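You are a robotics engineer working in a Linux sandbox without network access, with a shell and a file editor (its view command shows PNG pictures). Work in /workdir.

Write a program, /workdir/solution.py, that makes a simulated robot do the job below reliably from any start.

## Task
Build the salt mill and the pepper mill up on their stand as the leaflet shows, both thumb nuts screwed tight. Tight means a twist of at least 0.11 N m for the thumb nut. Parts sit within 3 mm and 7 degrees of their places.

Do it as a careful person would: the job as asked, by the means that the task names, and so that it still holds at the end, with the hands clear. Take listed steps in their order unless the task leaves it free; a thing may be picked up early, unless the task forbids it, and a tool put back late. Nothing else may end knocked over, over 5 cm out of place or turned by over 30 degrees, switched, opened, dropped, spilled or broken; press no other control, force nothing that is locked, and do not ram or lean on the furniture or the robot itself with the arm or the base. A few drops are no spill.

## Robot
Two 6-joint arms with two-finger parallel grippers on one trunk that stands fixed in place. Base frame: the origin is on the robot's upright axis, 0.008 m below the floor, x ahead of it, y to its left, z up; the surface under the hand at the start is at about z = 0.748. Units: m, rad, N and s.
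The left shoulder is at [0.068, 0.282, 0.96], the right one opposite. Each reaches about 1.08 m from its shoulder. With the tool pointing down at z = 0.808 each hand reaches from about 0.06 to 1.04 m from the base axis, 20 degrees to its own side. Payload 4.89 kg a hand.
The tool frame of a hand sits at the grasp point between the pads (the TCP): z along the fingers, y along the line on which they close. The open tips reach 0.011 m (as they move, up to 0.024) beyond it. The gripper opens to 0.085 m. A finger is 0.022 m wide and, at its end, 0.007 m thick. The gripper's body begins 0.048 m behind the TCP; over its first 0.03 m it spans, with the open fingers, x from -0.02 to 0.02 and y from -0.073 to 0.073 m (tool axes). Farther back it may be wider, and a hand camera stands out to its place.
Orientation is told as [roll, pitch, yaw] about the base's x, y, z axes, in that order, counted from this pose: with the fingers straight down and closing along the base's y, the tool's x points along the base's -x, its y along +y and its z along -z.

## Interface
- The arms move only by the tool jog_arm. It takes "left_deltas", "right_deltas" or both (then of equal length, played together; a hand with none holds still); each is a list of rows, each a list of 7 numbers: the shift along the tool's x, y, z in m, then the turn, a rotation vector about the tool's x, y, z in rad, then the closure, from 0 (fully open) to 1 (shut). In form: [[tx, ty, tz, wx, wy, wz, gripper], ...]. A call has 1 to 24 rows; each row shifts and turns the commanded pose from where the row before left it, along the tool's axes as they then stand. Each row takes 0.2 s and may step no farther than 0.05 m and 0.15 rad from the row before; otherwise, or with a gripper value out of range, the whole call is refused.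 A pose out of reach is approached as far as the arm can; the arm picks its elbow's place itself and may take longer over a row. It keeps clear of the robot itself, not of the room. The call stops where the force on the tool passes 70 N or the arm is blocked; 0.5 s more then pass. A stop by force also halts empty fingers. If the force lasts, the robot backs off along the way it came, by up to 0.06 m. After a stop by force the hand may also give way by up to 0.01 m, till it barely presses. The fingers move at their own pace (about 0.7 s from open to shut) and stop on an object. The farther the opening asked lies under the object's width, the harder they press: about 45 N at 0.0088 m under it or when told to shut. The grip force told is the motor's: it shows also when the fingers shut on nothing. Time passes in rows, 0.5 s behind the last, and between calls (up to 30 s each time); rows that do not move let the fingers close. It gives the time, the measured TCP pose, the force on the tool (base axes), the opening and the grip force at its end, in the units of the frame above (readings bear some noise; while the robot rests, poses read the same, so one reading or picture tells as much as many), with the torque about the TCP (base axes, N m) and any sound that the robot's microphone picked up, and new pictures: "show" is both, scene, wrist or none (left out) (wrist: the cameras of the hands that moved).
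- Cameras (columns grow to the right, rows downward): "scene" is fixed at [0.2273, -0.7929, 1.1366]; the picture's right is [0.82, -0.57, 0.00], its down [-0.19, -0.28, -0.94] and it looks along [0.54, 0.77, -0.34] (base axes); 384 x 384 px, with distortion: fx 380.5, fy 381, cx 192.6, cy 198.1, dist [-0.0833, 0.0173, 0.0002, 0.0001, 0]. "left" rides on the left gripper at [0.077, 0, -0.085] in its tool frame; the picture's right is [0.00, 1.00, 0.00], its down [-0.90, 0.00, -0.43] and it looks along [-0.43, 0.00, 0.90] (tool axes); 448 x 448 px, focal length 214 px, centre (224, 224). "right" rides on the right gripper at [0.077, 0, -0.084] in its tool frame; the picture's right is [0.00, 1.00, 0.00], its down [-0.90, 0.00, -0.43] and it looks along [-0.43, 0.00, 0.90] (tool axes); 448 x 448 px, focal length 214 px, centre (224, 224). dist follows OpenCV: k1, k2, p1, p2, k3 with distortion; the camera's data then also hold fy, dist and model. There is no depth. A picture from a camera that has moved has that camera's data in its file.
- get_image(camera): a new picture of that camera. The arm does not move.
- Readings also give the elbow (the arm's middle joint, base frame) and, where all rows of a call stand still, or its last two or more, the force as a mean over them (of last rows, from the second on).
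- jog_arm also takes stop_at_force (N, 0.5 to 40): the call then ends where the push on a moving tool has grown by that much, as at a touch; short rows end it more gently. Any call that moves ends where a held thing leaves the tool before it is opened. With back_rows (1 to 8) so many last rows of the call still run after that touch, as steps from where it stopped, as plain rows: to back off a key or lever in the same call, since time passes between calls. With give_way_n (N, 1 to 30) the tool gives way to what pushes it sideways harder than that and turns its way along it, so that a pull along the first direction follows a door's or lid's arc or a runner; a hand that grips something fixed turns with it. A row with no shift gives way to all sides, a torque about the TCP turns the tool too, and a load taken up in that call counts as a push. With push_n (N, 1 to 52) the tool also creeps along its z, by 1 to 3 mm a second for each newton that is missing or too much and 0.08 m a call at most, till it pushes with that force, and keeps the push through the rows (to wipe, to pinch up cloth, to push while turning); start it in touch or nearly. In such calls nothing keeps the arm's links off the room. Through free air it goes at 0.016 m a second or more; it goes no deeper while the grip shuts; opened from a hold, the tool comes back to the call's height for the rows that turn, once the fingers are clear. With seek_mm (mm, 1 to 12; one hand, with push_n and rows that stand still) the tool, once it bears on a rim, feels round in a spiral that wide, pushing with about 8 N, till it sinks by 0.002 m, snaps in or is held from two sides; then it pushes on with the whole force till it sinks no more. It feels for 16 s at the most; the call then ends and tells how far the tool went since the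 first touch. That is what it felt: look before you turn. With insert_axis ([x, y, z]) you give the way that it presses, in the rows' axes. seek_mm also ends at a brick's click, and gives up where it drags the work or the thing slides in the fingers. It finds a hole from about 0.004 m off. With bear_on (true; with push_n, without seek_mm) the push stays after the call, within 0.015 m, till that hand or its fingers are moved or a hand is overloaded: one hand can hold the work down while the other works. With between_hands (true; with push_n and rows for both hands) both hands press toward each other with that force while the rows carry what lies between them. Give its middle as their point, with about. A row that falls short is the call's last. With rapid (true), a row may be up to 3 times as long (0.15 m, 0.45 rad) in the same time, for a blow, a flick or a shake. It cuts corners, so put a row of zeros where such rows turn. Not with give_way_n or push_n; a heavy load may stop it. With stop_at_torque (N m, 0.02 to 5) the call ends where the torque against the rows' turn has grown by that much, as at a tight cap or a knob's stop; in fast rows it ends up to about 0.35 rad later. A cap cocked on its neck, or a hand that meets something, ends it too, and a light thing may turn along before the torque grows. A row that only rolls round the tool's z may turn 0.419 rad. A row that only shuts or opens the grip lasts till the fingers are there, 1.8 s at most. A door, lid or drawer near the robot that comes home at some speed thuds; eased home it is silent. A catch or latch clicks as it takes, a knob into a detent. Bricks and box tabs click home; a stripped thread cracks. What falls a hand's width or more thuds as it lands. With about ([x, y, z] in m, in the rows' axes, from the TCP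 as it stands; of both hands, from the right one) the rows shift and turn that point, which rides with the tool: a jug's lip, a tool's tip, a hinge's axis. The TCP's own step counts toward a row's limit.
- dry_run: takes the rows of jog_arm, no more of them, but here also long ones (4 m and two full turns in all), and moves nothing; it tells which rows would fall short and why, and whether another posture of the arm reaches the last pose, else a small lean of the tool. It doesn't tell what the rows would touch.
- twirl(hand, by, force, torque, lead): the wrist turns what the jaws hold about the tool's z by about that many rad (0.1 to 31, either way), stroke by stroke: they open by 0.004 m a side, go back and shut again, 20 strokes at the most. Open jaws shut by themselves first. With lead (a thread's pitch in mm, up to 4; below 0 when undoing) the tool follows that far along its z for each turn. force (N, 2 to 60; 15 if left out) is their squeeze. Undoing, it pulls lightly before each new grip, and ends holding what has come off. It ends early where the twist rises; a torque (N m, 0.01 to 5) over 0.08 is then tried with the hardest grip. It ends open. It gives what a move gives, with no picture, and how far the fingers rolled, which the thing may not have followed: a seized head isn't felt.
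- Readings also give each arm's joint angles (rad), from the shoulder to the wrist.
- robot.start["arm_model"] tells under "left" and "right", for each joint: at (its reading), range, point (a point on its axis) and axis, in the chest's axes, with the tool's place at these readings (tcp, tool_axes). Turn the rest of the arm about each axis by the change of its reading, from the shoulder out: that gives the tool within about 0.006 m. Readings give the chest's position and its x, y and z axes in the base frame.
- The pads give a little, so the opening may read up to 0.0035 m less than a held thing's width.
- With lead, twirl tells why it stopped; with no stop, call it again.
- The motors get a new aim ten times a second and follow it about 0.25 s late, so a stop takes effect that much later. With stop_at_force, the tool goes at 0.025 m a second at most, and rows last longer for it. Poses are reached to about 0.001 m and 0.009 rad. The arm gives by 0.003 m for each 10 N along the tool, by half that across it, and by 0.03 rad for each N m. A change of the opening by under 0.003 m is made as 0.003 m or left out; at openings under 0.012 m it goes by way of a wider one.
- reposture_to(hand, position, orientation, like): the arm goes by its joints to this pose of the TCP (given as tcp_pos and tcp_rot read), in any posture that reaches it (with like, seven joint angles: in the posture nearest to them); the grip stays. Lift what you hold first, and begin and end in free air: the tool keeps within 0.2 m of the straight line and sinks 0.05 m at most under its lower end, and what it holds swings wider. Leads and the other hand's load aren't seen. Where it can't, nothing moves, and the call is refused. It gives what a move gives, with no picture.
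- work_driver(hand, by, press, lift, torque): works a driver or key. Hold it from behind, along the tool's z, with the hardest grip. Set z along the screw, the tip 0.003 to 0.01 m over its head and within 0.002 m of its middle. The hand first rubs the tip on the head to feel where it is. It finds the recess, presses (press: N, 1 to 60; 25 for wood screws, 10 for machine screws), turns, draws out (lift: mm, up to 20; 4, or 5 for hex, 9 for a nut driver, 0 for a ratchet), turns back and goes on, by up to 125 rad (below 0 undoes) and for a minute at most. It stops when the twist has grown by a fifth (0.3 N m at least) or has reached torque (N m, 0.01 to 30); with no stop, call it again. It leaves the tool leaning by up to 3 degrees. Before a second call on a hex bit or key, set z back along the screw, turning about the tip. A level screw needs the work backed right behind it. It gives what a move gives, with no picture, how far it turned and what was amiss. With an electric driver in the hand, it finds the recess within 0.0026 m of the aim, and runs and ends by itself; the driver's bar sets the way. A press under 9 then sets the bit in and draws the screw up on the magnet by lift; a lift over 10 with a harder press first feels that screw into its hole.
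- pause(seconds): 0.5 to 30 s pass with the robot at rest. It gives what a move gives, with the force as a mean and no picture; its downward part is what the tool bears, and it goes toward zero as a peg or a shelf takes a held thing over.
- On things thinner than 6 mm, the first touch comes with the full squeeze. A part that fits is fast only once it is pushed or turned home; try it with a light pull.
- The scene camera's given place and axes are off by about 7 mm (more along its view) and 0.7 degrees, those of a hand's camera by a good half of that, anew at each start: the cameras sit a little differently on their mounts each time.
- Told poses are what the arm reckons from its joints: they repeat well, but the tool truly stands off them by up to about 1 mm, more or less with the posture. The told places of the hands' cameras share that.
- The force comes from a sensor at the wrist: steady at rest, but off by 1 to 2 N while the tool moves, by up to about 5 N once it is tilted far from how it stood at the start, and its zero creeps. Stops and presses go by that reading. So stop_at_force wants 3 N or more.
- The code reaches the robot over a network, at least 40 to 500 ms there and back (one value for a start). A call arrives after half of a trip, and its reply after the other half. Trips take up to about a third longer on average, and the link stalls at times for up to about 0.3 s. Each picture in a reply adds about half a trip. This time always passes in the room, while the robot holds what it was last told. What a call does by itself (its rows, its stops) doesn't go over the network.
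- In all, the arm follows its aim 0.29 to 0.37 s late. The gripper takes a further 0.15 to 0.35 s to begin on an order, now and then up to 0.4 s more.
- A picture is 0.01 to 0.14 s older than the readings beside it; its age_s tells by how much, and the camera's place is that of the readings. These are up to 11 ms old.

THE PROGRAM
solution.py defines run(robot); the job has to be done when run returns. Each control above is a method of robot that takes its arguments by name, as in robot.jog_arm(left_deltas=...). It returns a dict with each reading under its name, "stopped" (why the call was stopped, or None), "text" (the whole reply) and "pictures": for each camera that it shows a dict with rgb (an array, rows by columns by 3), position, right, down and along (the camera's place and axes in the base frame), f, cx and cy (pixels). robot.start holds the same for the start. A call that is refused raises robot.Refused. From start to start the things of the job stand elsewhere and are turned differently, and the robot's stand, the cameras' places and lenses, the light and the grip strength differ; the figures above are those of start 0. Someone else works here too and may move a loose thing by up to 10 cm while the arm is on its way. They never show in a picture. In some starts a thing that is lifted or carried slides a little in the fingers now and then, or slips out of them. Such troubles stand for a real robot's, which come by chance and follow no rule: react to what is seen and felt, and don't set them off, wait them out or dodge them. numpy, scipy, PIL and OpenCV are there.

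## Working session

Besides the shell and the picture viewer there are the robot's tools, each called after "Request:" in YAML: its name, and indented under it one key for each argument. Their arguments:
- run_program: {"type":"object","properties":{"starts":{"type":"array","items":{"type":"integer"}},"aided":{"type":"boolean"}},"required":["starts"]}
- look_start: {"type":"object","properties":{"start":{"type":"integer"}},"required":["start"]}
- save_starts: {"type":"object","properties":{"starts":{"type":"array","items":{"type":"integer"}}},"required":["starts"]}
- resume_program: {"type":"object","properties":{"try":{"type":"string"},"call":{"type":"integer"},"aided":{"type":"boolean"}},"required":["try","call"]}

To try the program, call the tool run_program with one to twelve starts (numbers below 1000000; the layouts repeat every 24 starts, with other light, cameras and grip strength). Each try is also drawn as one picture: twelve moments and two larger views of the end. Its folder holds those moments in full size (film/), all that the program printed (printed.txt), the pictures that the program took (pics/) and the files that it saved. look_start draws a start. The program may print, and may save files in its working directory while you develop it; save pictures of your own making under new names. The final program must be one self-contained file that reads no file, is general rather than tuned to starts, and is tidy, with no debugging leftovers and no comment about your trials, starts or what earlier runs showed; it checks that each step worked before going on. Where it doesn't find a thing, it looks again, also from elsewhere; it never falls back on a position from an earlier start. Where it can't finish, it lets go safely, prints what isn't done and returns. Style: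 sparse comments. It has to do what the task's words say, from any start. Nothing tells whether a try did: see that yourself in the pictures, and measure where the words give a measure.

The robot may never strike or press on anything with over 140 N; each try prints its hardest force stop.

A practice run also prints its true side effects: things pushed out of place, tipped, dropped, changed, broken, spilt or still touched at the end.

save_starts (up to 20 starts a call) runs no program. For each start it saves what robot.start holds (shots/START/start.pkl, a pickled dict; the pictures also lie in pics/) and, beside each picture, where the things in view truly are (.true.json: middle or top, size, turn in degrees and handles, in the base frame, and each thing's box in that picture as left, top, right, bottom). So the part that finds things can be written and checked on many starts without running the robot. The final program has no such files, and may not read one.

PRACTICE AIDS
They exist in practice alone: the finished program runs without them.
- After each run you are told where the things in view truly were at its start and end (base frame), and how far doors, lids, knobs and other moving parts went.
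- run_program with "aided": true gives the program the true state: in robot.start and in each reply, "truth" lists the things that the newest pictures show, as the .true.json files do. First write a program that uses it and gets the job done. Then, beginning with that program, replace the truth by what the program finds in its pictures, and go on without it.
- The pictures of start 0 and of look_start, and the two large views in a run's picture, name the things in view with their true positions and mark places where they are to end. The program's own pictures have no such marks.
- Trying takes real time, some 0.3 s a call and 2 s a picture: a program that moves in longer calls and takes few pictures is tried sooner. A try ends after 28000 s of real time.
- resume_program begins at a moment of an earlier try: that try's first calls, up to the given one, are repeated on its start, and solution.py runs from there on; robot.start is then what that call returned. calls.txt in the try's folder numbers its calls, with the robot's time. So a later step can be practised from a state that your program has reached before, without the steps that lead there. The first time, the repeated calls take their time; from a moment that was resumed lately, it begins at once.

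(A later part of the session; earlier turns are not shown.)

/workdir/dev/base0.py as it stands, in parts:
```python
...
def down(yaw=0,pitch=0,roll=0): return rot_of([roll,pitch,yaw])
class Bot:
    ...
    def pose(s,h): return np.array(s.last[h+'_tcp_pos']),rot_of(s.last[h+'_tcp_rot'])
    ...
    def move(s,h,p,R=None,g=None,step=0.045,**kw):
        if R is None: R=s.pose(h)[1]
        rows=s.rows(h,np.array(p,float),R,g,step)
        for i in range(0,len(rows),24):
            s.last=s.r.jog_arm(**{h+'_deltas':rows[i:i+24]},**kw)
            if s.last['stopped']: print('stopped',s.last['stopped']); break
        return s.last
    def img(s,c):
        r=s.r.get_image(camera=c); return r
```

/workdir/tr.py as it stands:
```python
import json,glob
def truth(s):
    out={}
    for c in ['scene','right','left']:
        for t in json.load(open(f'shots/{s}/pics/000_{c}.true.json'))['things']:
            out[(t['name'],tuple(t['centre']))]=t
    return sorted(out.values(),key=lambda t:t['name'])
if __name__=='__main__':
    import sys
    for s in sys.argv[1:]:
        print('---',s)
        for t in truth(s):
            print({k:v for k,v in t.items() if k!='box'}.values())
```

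```bash
cd /workdir; ls runs/004_start0 runs/004_start0/*/; cut -c1-600 runs/004_start0/printed.txt; cat runs/004_start0/calls.txt | cut -c1-300
cat > mont.py <<'E'
import sys
from PIL import Image, ImageDraw
def mont(files,out='m.png',cols=3,size=640):
    rows=(len(files)+cols-1)//cols
    im=Image.new('RGB',(cols*size,rows*size))
    for i,f in enumerate(files):
        a=Image.open(f).convert('RGB').resize((size,size),Image.LANCZOS)
        ImageDraw.Draw(a).text((3,3),'/'.join(f.split('/')[-3:]),fill=(0,255,0))
        im.paste(a,((i%cols)*size,(i//cols)*size))
    im.save(out)
if __name__=='__main__':
    mont(sys.argv[3:],cols=int(sys.argv[1]),size=int(sys.argv[2]))
E
python3 mont.py 3 660 runs/004_start0/pics/*[1-9]_right.png runs/004_start0/pics/010_right.png || ls runs/004_start0/pics
```

```text
runs/004_start0:
calls.txt
film
film.png
pics
printed.txt
solution.py

runs/004_start0/film/:
00_0s.png
01_0s.png
02_6s.png
03_6s.png
04_6s.png
05_6s.png
06_11s.png
07_11s.png
08_11s.png
09_11s.png
10_13s.png
11_13s.png

runs/004_start0/pics/:
000_left.json
000_left.png
000_right.json
000_right.png
000_scene.json
000_scene.png
002_right.json
002_right.png
004_right.json
004_right.png
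007_right.json
007_right.png
009_right.json
009_right.png
011_right.json
011_right.png
014_right.json
014_right.png
/workdir/runs/004_start0 ['.link', 'solution.py', 'printed.txt', 'pics'] 3.13.15 (main, Aug  5 2026, 12:25:43) [GCC 15.3.0] True
[{'name': 'slate mill stand', 'centre': [0.753, -0.1, 0.762], 'size': [0.202, 0.117, 0.027], 'yaw': -88.0, 'tilt': 0, 'foot_top_z': [0.748, 0.775]}, {'name': 'white burr shaft', 'centre': [0.789, 0.154, 0.831], 'size': [0.026, 0.026, 0.142], 'yaw': -78.0, 'tilt': 0, 'foot_top_z': [0.76, 0.902]}, {'name': 'white burr ring', 'centre': [0.785, -0.321, 0.77], 'size': [0.049, 0.049, 0.02], 'yaw': 92.0, 'tilt': 0, 'foot_top_z': [0.76, 0.78]}, {'name': 'coil spring', 'centre': [0.749, 0.266, 0.771], 'size': [0.011, 0.011, 0.022], 'yaw': 138.0, 'tilt': 0, 'foot_top_z': [0.76, 0.782]}, {'name': 'red bu
err [ 0.0001  0.0007 -0.0004] [0.0, -0.499, -0.002] 1.9 0.8514902591705322
dict_keys(['stopped', 'text', 'taken', 'truth', 'pictures']) 0.4701347351074219
err [-0.0005 -0.0007  0.0011] [0.0, -0.899, -0.001] 3.8 0.7621734142303467
dict_keys(['stopped', 'text', 'taken', 'truth', 'pictures']) 0.4276888370513916
taken
time: 3.8
left_tcp_pos: [0.5258, 0.3126, 1.0044]
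left_tcp_rot: [0.0, -0.001, -0.002]
left_wrist_force: [-0.1, 0.3, 0.1]
left_torque: [-0.01, -0.03, 0.01]
left_width: 0.0852
left_gripper_force: 0.0
left_joint angles: [-0.056, -0.019, 0.0, 1.951, 1.934, 1.571, -0.058]
left_elbow: [0.052, 0.413, 1.3849]
right_tcp_pos: [0.7995, -0.1007, 1.0311]
right_tcp_rot: [0.0, -0.899, -0.001]
right_wrist_force: [2.4, -0.8, -0.9]
right_torque: [0.08, 0.17, 0.06]
right_width: 0.0852
right_gripper_force: 0.1
right_joint angles: [0.314, 0.569, 0.0, 1.578, 3.021, 1.815, 0.201]
right_elbow: [0.2761, -0.3431, 1.318]
right joints allow a turn about the tool's z of: [2.793, -3.142]
chest position: [-0.0003, 0.0, 0.9599]
chest axes: [[1.0, 0.0, 0.0002], [0.0, 1.0, -0.0001], [-0.0002, 0.0001, 1.0]]
[{'name': 'slate mill stand', 'centre': [0.753, -0.1, 0.762], 'size': [0.202, 0.117, 0.027], 'yaw': -88.0, 'tilt': 0, 'foot_top_z': [0.748, 0.775]}, {'name': 'white burr shaft', 'centre': [0.789, 0.154, 0.831], 'size': [0.026, 0.026, 0.142], 'yaw': -78.0, 'tilt': 0, 'foot_top_z': [0.76, 0.902]}, {'name': 'white burr ring', 'centre': [0.785, -0.321, 0.77], 'size': [0.049, 0.049, 0.02], 'yaw': 92.0, 'tilt': 0, 'foot_top_z': [0.76, 0.78]}, {'name': 'coil spring', 'centre': [0.749, 0.266, 0.771], 'size': [0.011, 0.011, 0.022], 'yaw': 138.0, 'tilt': 0, 'foot_top_z': [0.76, 0.782]}, {'name': 'red bu
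err [-0.0004  0.0006 -0.0003] [-0.003, -0.899, 0.0] 5.7 0.774111270904541
dict_keys(['stopped', 'text', 'taken', 'truth', 'pictures']) 0.49195098876953125
err [0.0012 0.0006 0.0001] [0.002, -0.908, 0.009] 7.8 0.895240068435669
dict_keys(['stopped', 'text', 'taken', 'truth', 'pictures']) 0.47605109214782715
err [0.0002 0.0007 0.0002] [0.003, 0.002, -0.007] 10.5 1.1456773281097412
dict_keys(['stopped', 'text', 'taken', 'truth', 'pictures']) 0.4618394374847412
err [-0.0004 -0.0008  0.0002] [-0.004, 0.002, 0.002] 12.3 0.7842378616333008
dict_keys(['stopped', 'text', 'taken', 'truth', 'pictures']) 0.40458130836486816
1 1.9 s jog_arm
2 2.2 s get_image
3 3.8 s jog_arm
4 4.1 s get_image
5 5.7 s jog_arm
6 6.0 s get_image
7 7.8 s jog_arm
8 8.1 s get_image
9 10.5 s jog_arm
10 10.7 s get_image
11 12.3 s jog_arm
12 12.6 s get_image
000_left.json
000_left.png
000_right.json
000_right.png
000_scene.json
000_scene.png
002_right.json
002_right.png
004_right.json
004_right.png
007_right.json
007_right.png
009_right.json
009_right.png
011_right.json
011_right.png
014_right.json
014_right.pngTraceback (most recent call last):
  File "/workdir/mont.py", line 12, in <module>
    mont(sys.argv[3:],cols=int(sys.argv[1]),size=int(sys.argv[2]))
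    ~~~~^^^^^^^^^^^^^^^^^^^^^^^^^^^^^^^^^^^^^^^^^^^^^^^^^^^^^^^^^^
  File "/workdir/mont.py", line 7, in mont
    a=Image.open(f).convert('RGB').resize((size,size),Image.LANCZOS)
      ~~~~~~~~~~^^^
    fp = builtins.open(filename, "rb")
FileNotFoundError: [Errno 2] No such file or directory: 'runs/004_start0/pics/010_right.png'
```

```bash
cd /workdir; P=runs/004_start0/pics; python3 mont.py 2 896 $P/004_right.png $P/007_right.png $P/009_right.png $P/014_right.png
```

```text
(no output)
```

View /workdir/m.png

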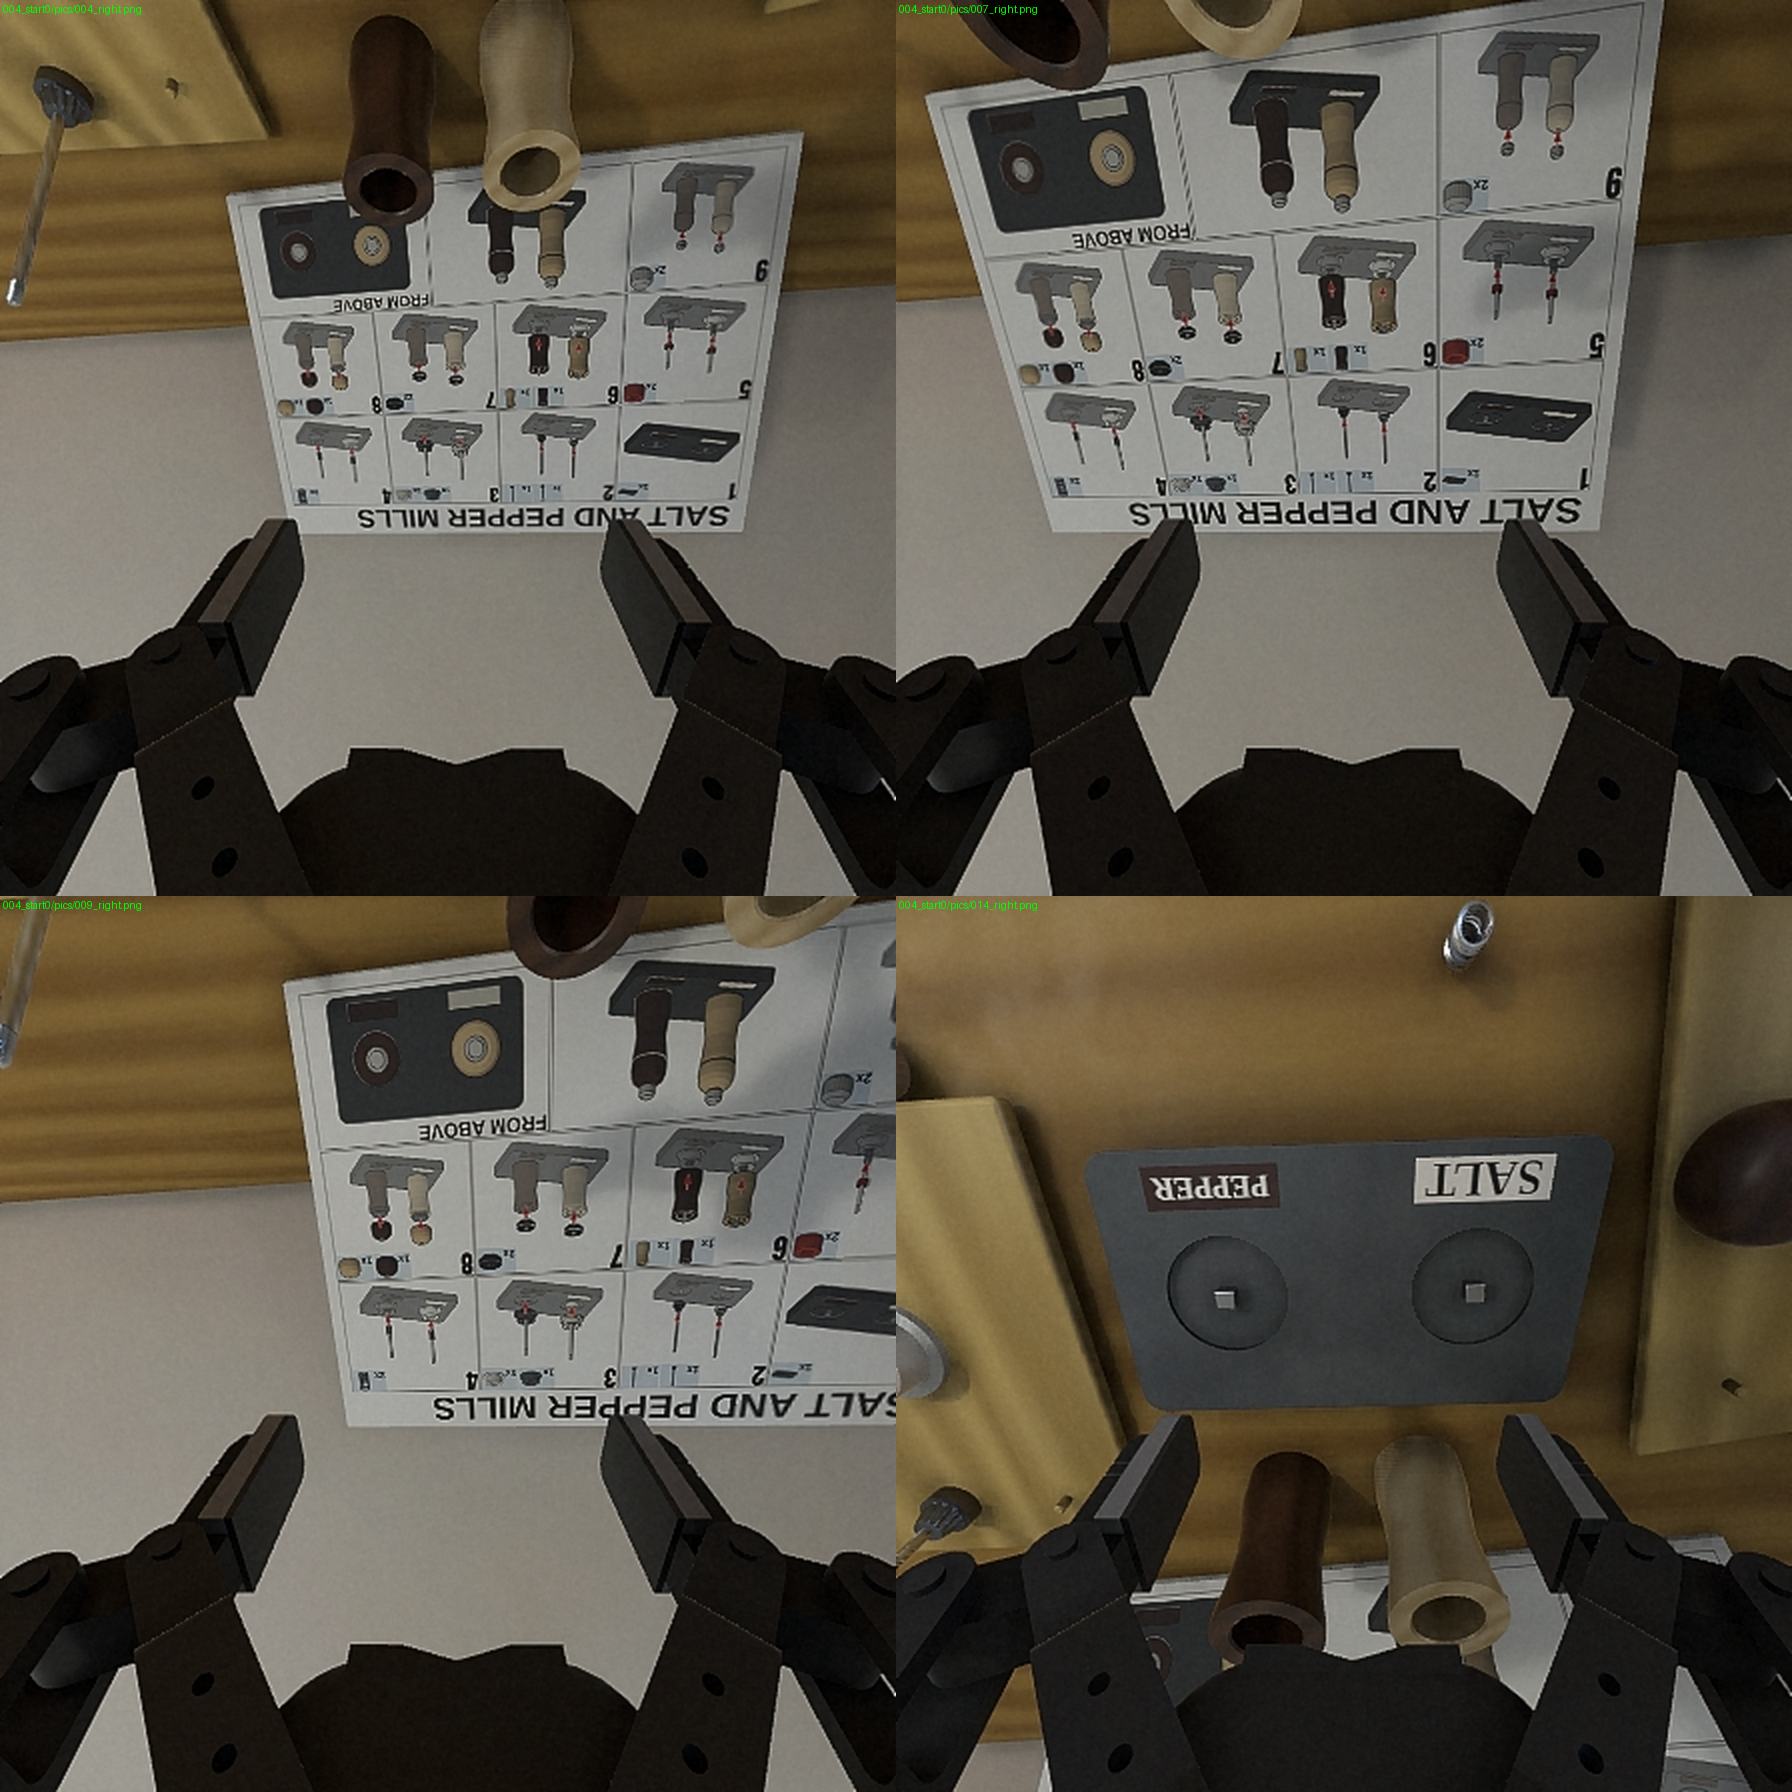

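```bash
cd /workdir; cat >> dev/base0.py <<'E'
CAM=np.array([0.077,0,-0.085])
def cam_pose(target,dist,R,ang=0.05):
    d=R@np.array([-np.sin(ang),0,np.cos(ang)])
    return np.array(target)-dist*d-R@CAM
def save(r,cam,name):
    cv2.imwrite(name+'.png',r['pictures'][cam]['rgb'][:,:,::-1]); pickle.dump(r['pictures'][cam],open(name+'.pkl','wb'))
E
cat > dev/e1.py <<'E'
def run(robot):
    b=Bot(robot)
    T=robot.start['truth']
    def go(h,p,R):
        p0,Ra=b.pose(h)
        b.move(h,[p0[0],p0[1],0.98],Ra)
        b.move(h,[p[0],p[1],0.98],R)
        b.move(h,p,R)
    h='right'
    for k,p in enumerate([[0.98,-0.04,1.02],[0.98,-0.12,1.02]]):
        b.move(h,p,down(0,-0.95)); save(b.img(h),h,f'leaf{k}')
    b.move(h,[0.7,-0.15,1.02],down())
    for i,t in enumerate(T):
        if i==0: continue
        h='left' if t['centre'][1]>0 else 'right'
        o='right' if h=='left' else 'left'
        p0,Ra=b.pose(o)
        if p0[2]<1.0:
            b.move(o,[p0[0],p0[1],1.03],Ra)
        b.move(o,[0.5,0.5 if o=='left' else -0.5,1.03],down())
        c=np.array(t['centre']); top=np.array([*c[:2],t['foot_top_z'][1]])
        R=down(0,-0.3)
        p=cam_pose(top,0.095,R,-0.2); go(h,p,R); save(b.img(h),h,f'c{i:02d}a')
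        if 'shaft' in t['name'] and 'guide' not in t['name'] or i in (3,10,11,6,7,15):
            R=down(0,-0.6)
            p=cam_pose(top,0.075,R,0.05); b.move(h,p,R); save(b.img(h),h,f'c{i:02d}b')
E
cat dev/base0.py dev/e1.py > solution.py
```

```text
(no output)
```

Request:
run_program:
  starts: [0]
  aided: true

```text
start 0: the program ran to its end; ended at 175 s after 104 calls; force stops 0; side effects: none; picture: runs/005_start0/film.png
truly, at the start (base frame, m): slate mill stand middle [0.753, -0.1, 0.762], turned -88.0 degrees; white burr shaft middle [0.789, 0.154, 0.831], turned -78.0 degrees; white burr ring middle [0.785, -0.321, 0.77], turned 92.0 degrees; coil spring middle [0.749, 0.266, 0.771], turned 138.0 degrees; red bush middle [0.499, -0.071, 0.753], turned 81.0 degrees; pale mill body middle [0.87, -0.059, 0.792], turned -5.0 degrees; black shaft guide middle [0.556, 0.181, 0.755], turned -23.0 degrees; pale mill head middle [0.678, -0.426, 0.775], turned -158.0 degrees; grey burr shaft middle [0.886, -0.329, 0.831], turned -87.0 degrees; grey burr ring middle [0.705, 0.134, 0.77], turned -78.0 degrees; coil spring middle [0.633, -0.061, 0.759], turned 87.0 degrees; red bush middle [0.476, -0.355, 0.753], turned -67.0 degrees; dark mill body middle [0.882, -0.134, 0.792], turned 178.0 degrees; black shaft guide middle [0.726, -0.359, 0.768], turned 116.0 degrees; dark mill head middle [0.705, 0.055, 0.778], turned -133.0 degrees; thumb nut middle [0.864, 0.303, 0.757], turned -147.0 degrees
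truly, at the end (base frame, m): slate mill stand middle [0.753, -0.1, 0.762], turned -88.0 degrees; white burr shaft middle [0.789, 0.154, 0.831], turned -78.0 degrees; white burr ring middle [0.785, -0.321, 0.77], turned 92.0 degrees; coil spring middle [0.749, 0.266, 0.771], turned 138.0 degrees; red bush middle [0.499, -0.071, 0.753], turned 81.0 degrees; pale mill body middle [0.87, -0.059, 0.792], turned -5.0 degrees; black shaft guide middle [0.556, 0.181, 0.755], turned -23.0 degrees; pale mill head middle [0.678, -0.426, 0.775], turned -158.0 degrees; grey burr shaft middle [0.886, -0.329, 0.831], turned -87.0 degrees; grey burr ring middle [0.705, 0.134, 0.77], turned -78.0 degrees; coil spring middle [0.633, -0.061, 0.759], turned 87.0 degrees; red bush middle [0.476, -0.355, 0.753], turned -67.0 degrees; dark mill body middle [0.882, -0.134, 0.792], turned 178.0 degrees; black shaft guide middle [0.726, -0.359, 0.768], turned 116.0 degrees; dark mill head middle [0.705, 0.055, 0.778], turned -133.0 degrees; thumb nut middle [0.864, 0.303, 0.757], turned -147.0 degrees
```

```bash
cd /workdir; cat runs/005_start0/printed.txt; python3 -c "
from PIL import Image
import glob
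P='runs/005_start0/'
im=Image.new('RGB',(1792,560))
for k in range(2):
    a=Image.open(P+f'leaf{k}.png').crop((0,0,448,280)).rotate(180).resize((896,560),Image.LANCZOS); im.paste(a,(k*896,0))
im.save('m.png')
fs=sorted(glob.glob(P+'c*a.png'))
im=Image.new('RGB',(5*380,3*380))
for i,f in enumerate(fs):
    a=Image.open(f).crop((224-75,0,224+75,150)).rotate(180).resize((380,380),Image.LANCZOS); im.paste(a,((i%5)*380,(i//5)*380))
im.save('m2.png')
fs=sorted(glob.glob(P+'c*b.png'))
im=Image.new('RGB',(4*450,2*450))
for i,f in enumerate(fs):
    a=Image.open(f).crop((224-90,0,224+90,180)).rotate(180).resize((450,450),Image.LANCZOS); im.paste(a,((i%4)*450,(i//4)*450))
im.save('m3.png')
"
```

```text
(no output)
```

View /workdir/m.png

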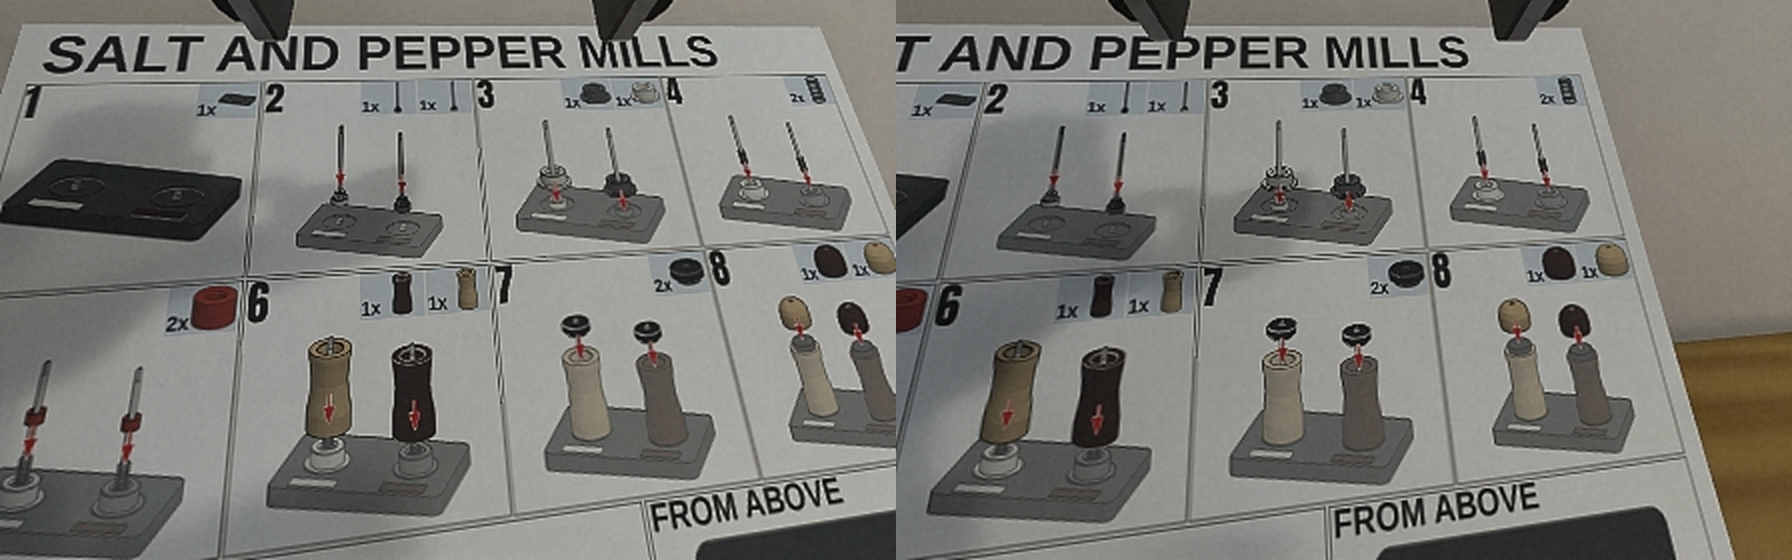

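View /workdir/m2.png

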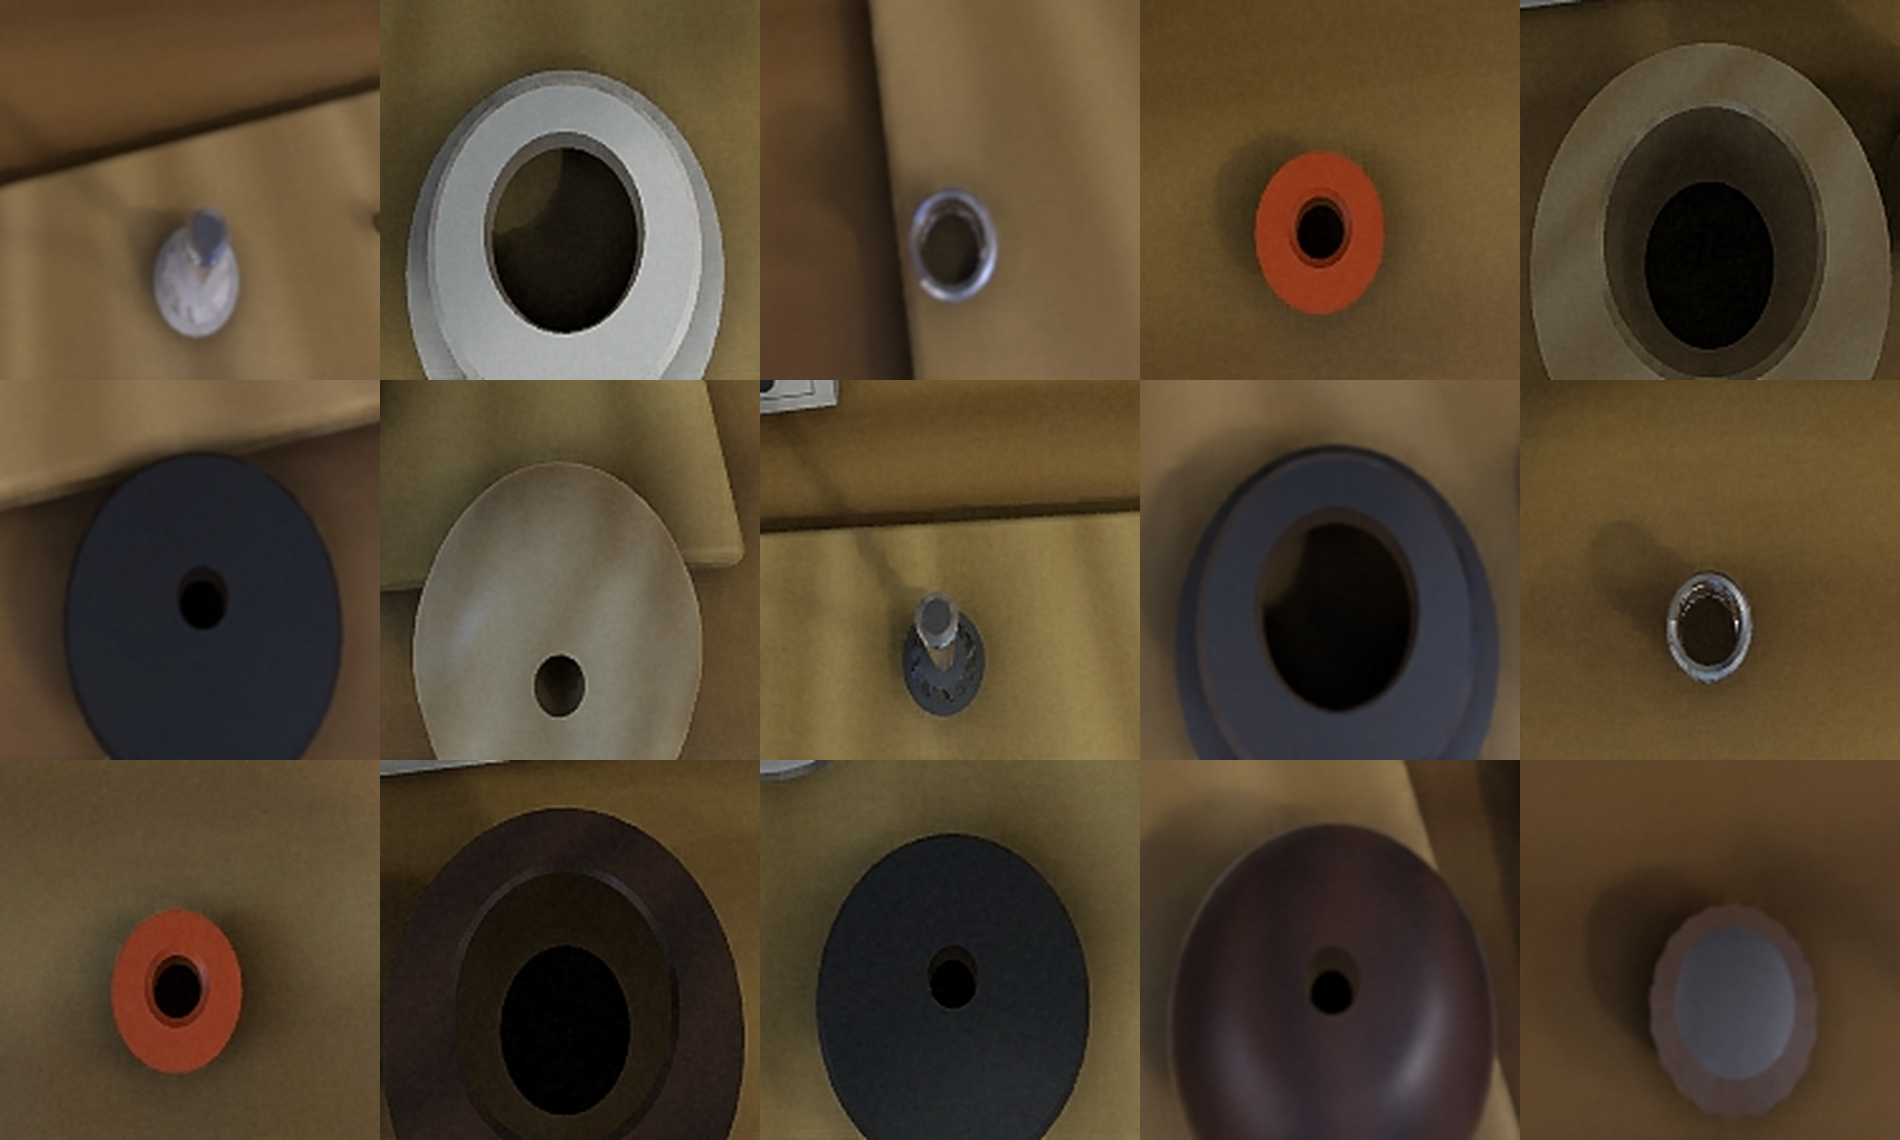

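View /workdir/m3.png

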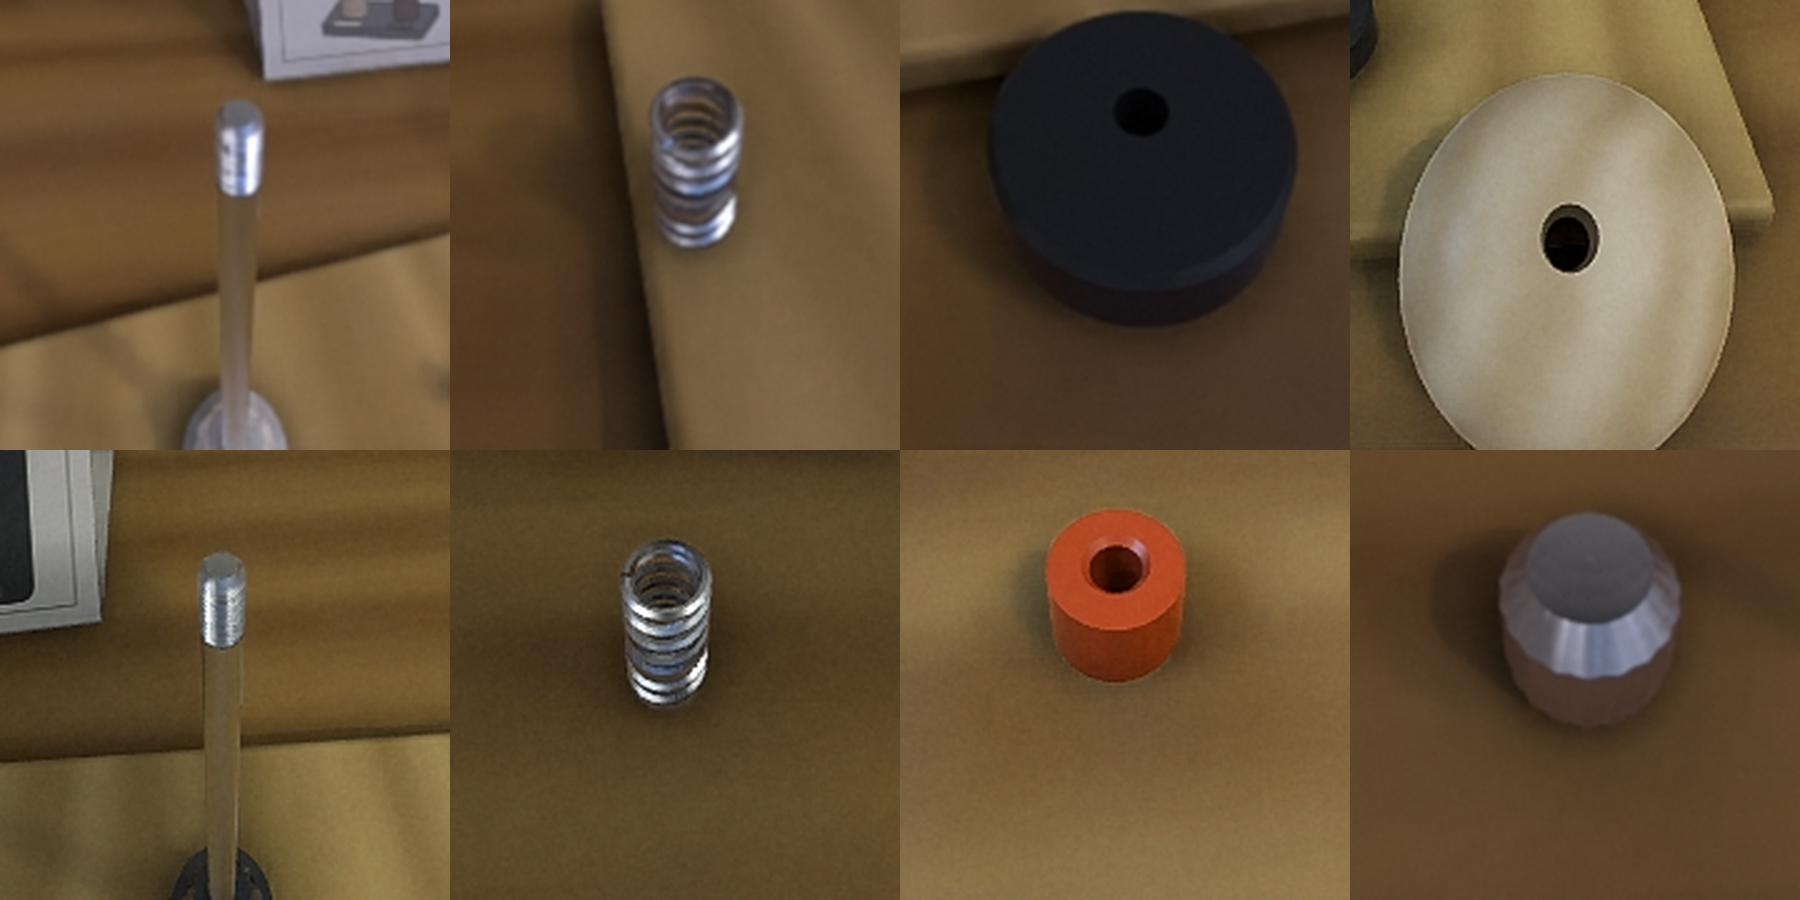

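```bash
cd /workdir; python3 mont.py 4 480 $(for i in $(seq 4 15); do echo shots/$i/pics/000_scene.png; done); mv m.png m2.png;  python3 mont.py 4 480 $(for i in $(seq 12 23); do echo shots/$i/pics/000_right.png; done); python3 -c "import torch" ; python3 -c "import numba"; python3 -c "import matplotlib; print('mpl')"; python3 -c "import sklearn"; which gcc
```

```text
Traceback (most recent call last):
  File "<string>", line 1, in <module>
    import torch
ModuleNotFoundError: No module named 'torch'
Traceback (most recent call last):
  File "<string>", line 1, in <module>
    import numba
ModuleNotFoundError: No module named 'numba'
Traceback (most recent call last):
  File "<string>", line 1, in <module>
    import matplotlib; print('mpl')
    ^^^^^^^^^^^^^^^^^
ModuleNotFoundError: No module named 'matplotlib'
Traceback (most recent call last):
  File "<string>", line 1, in <module>
    import sklearn
ModuleNotFoundError: No module named 'sklearn'
which: no gcc in (/usr/local/sbin:/usr/local/bin:/usr/sbin:/usr/bin:/sbin:/bin)
```

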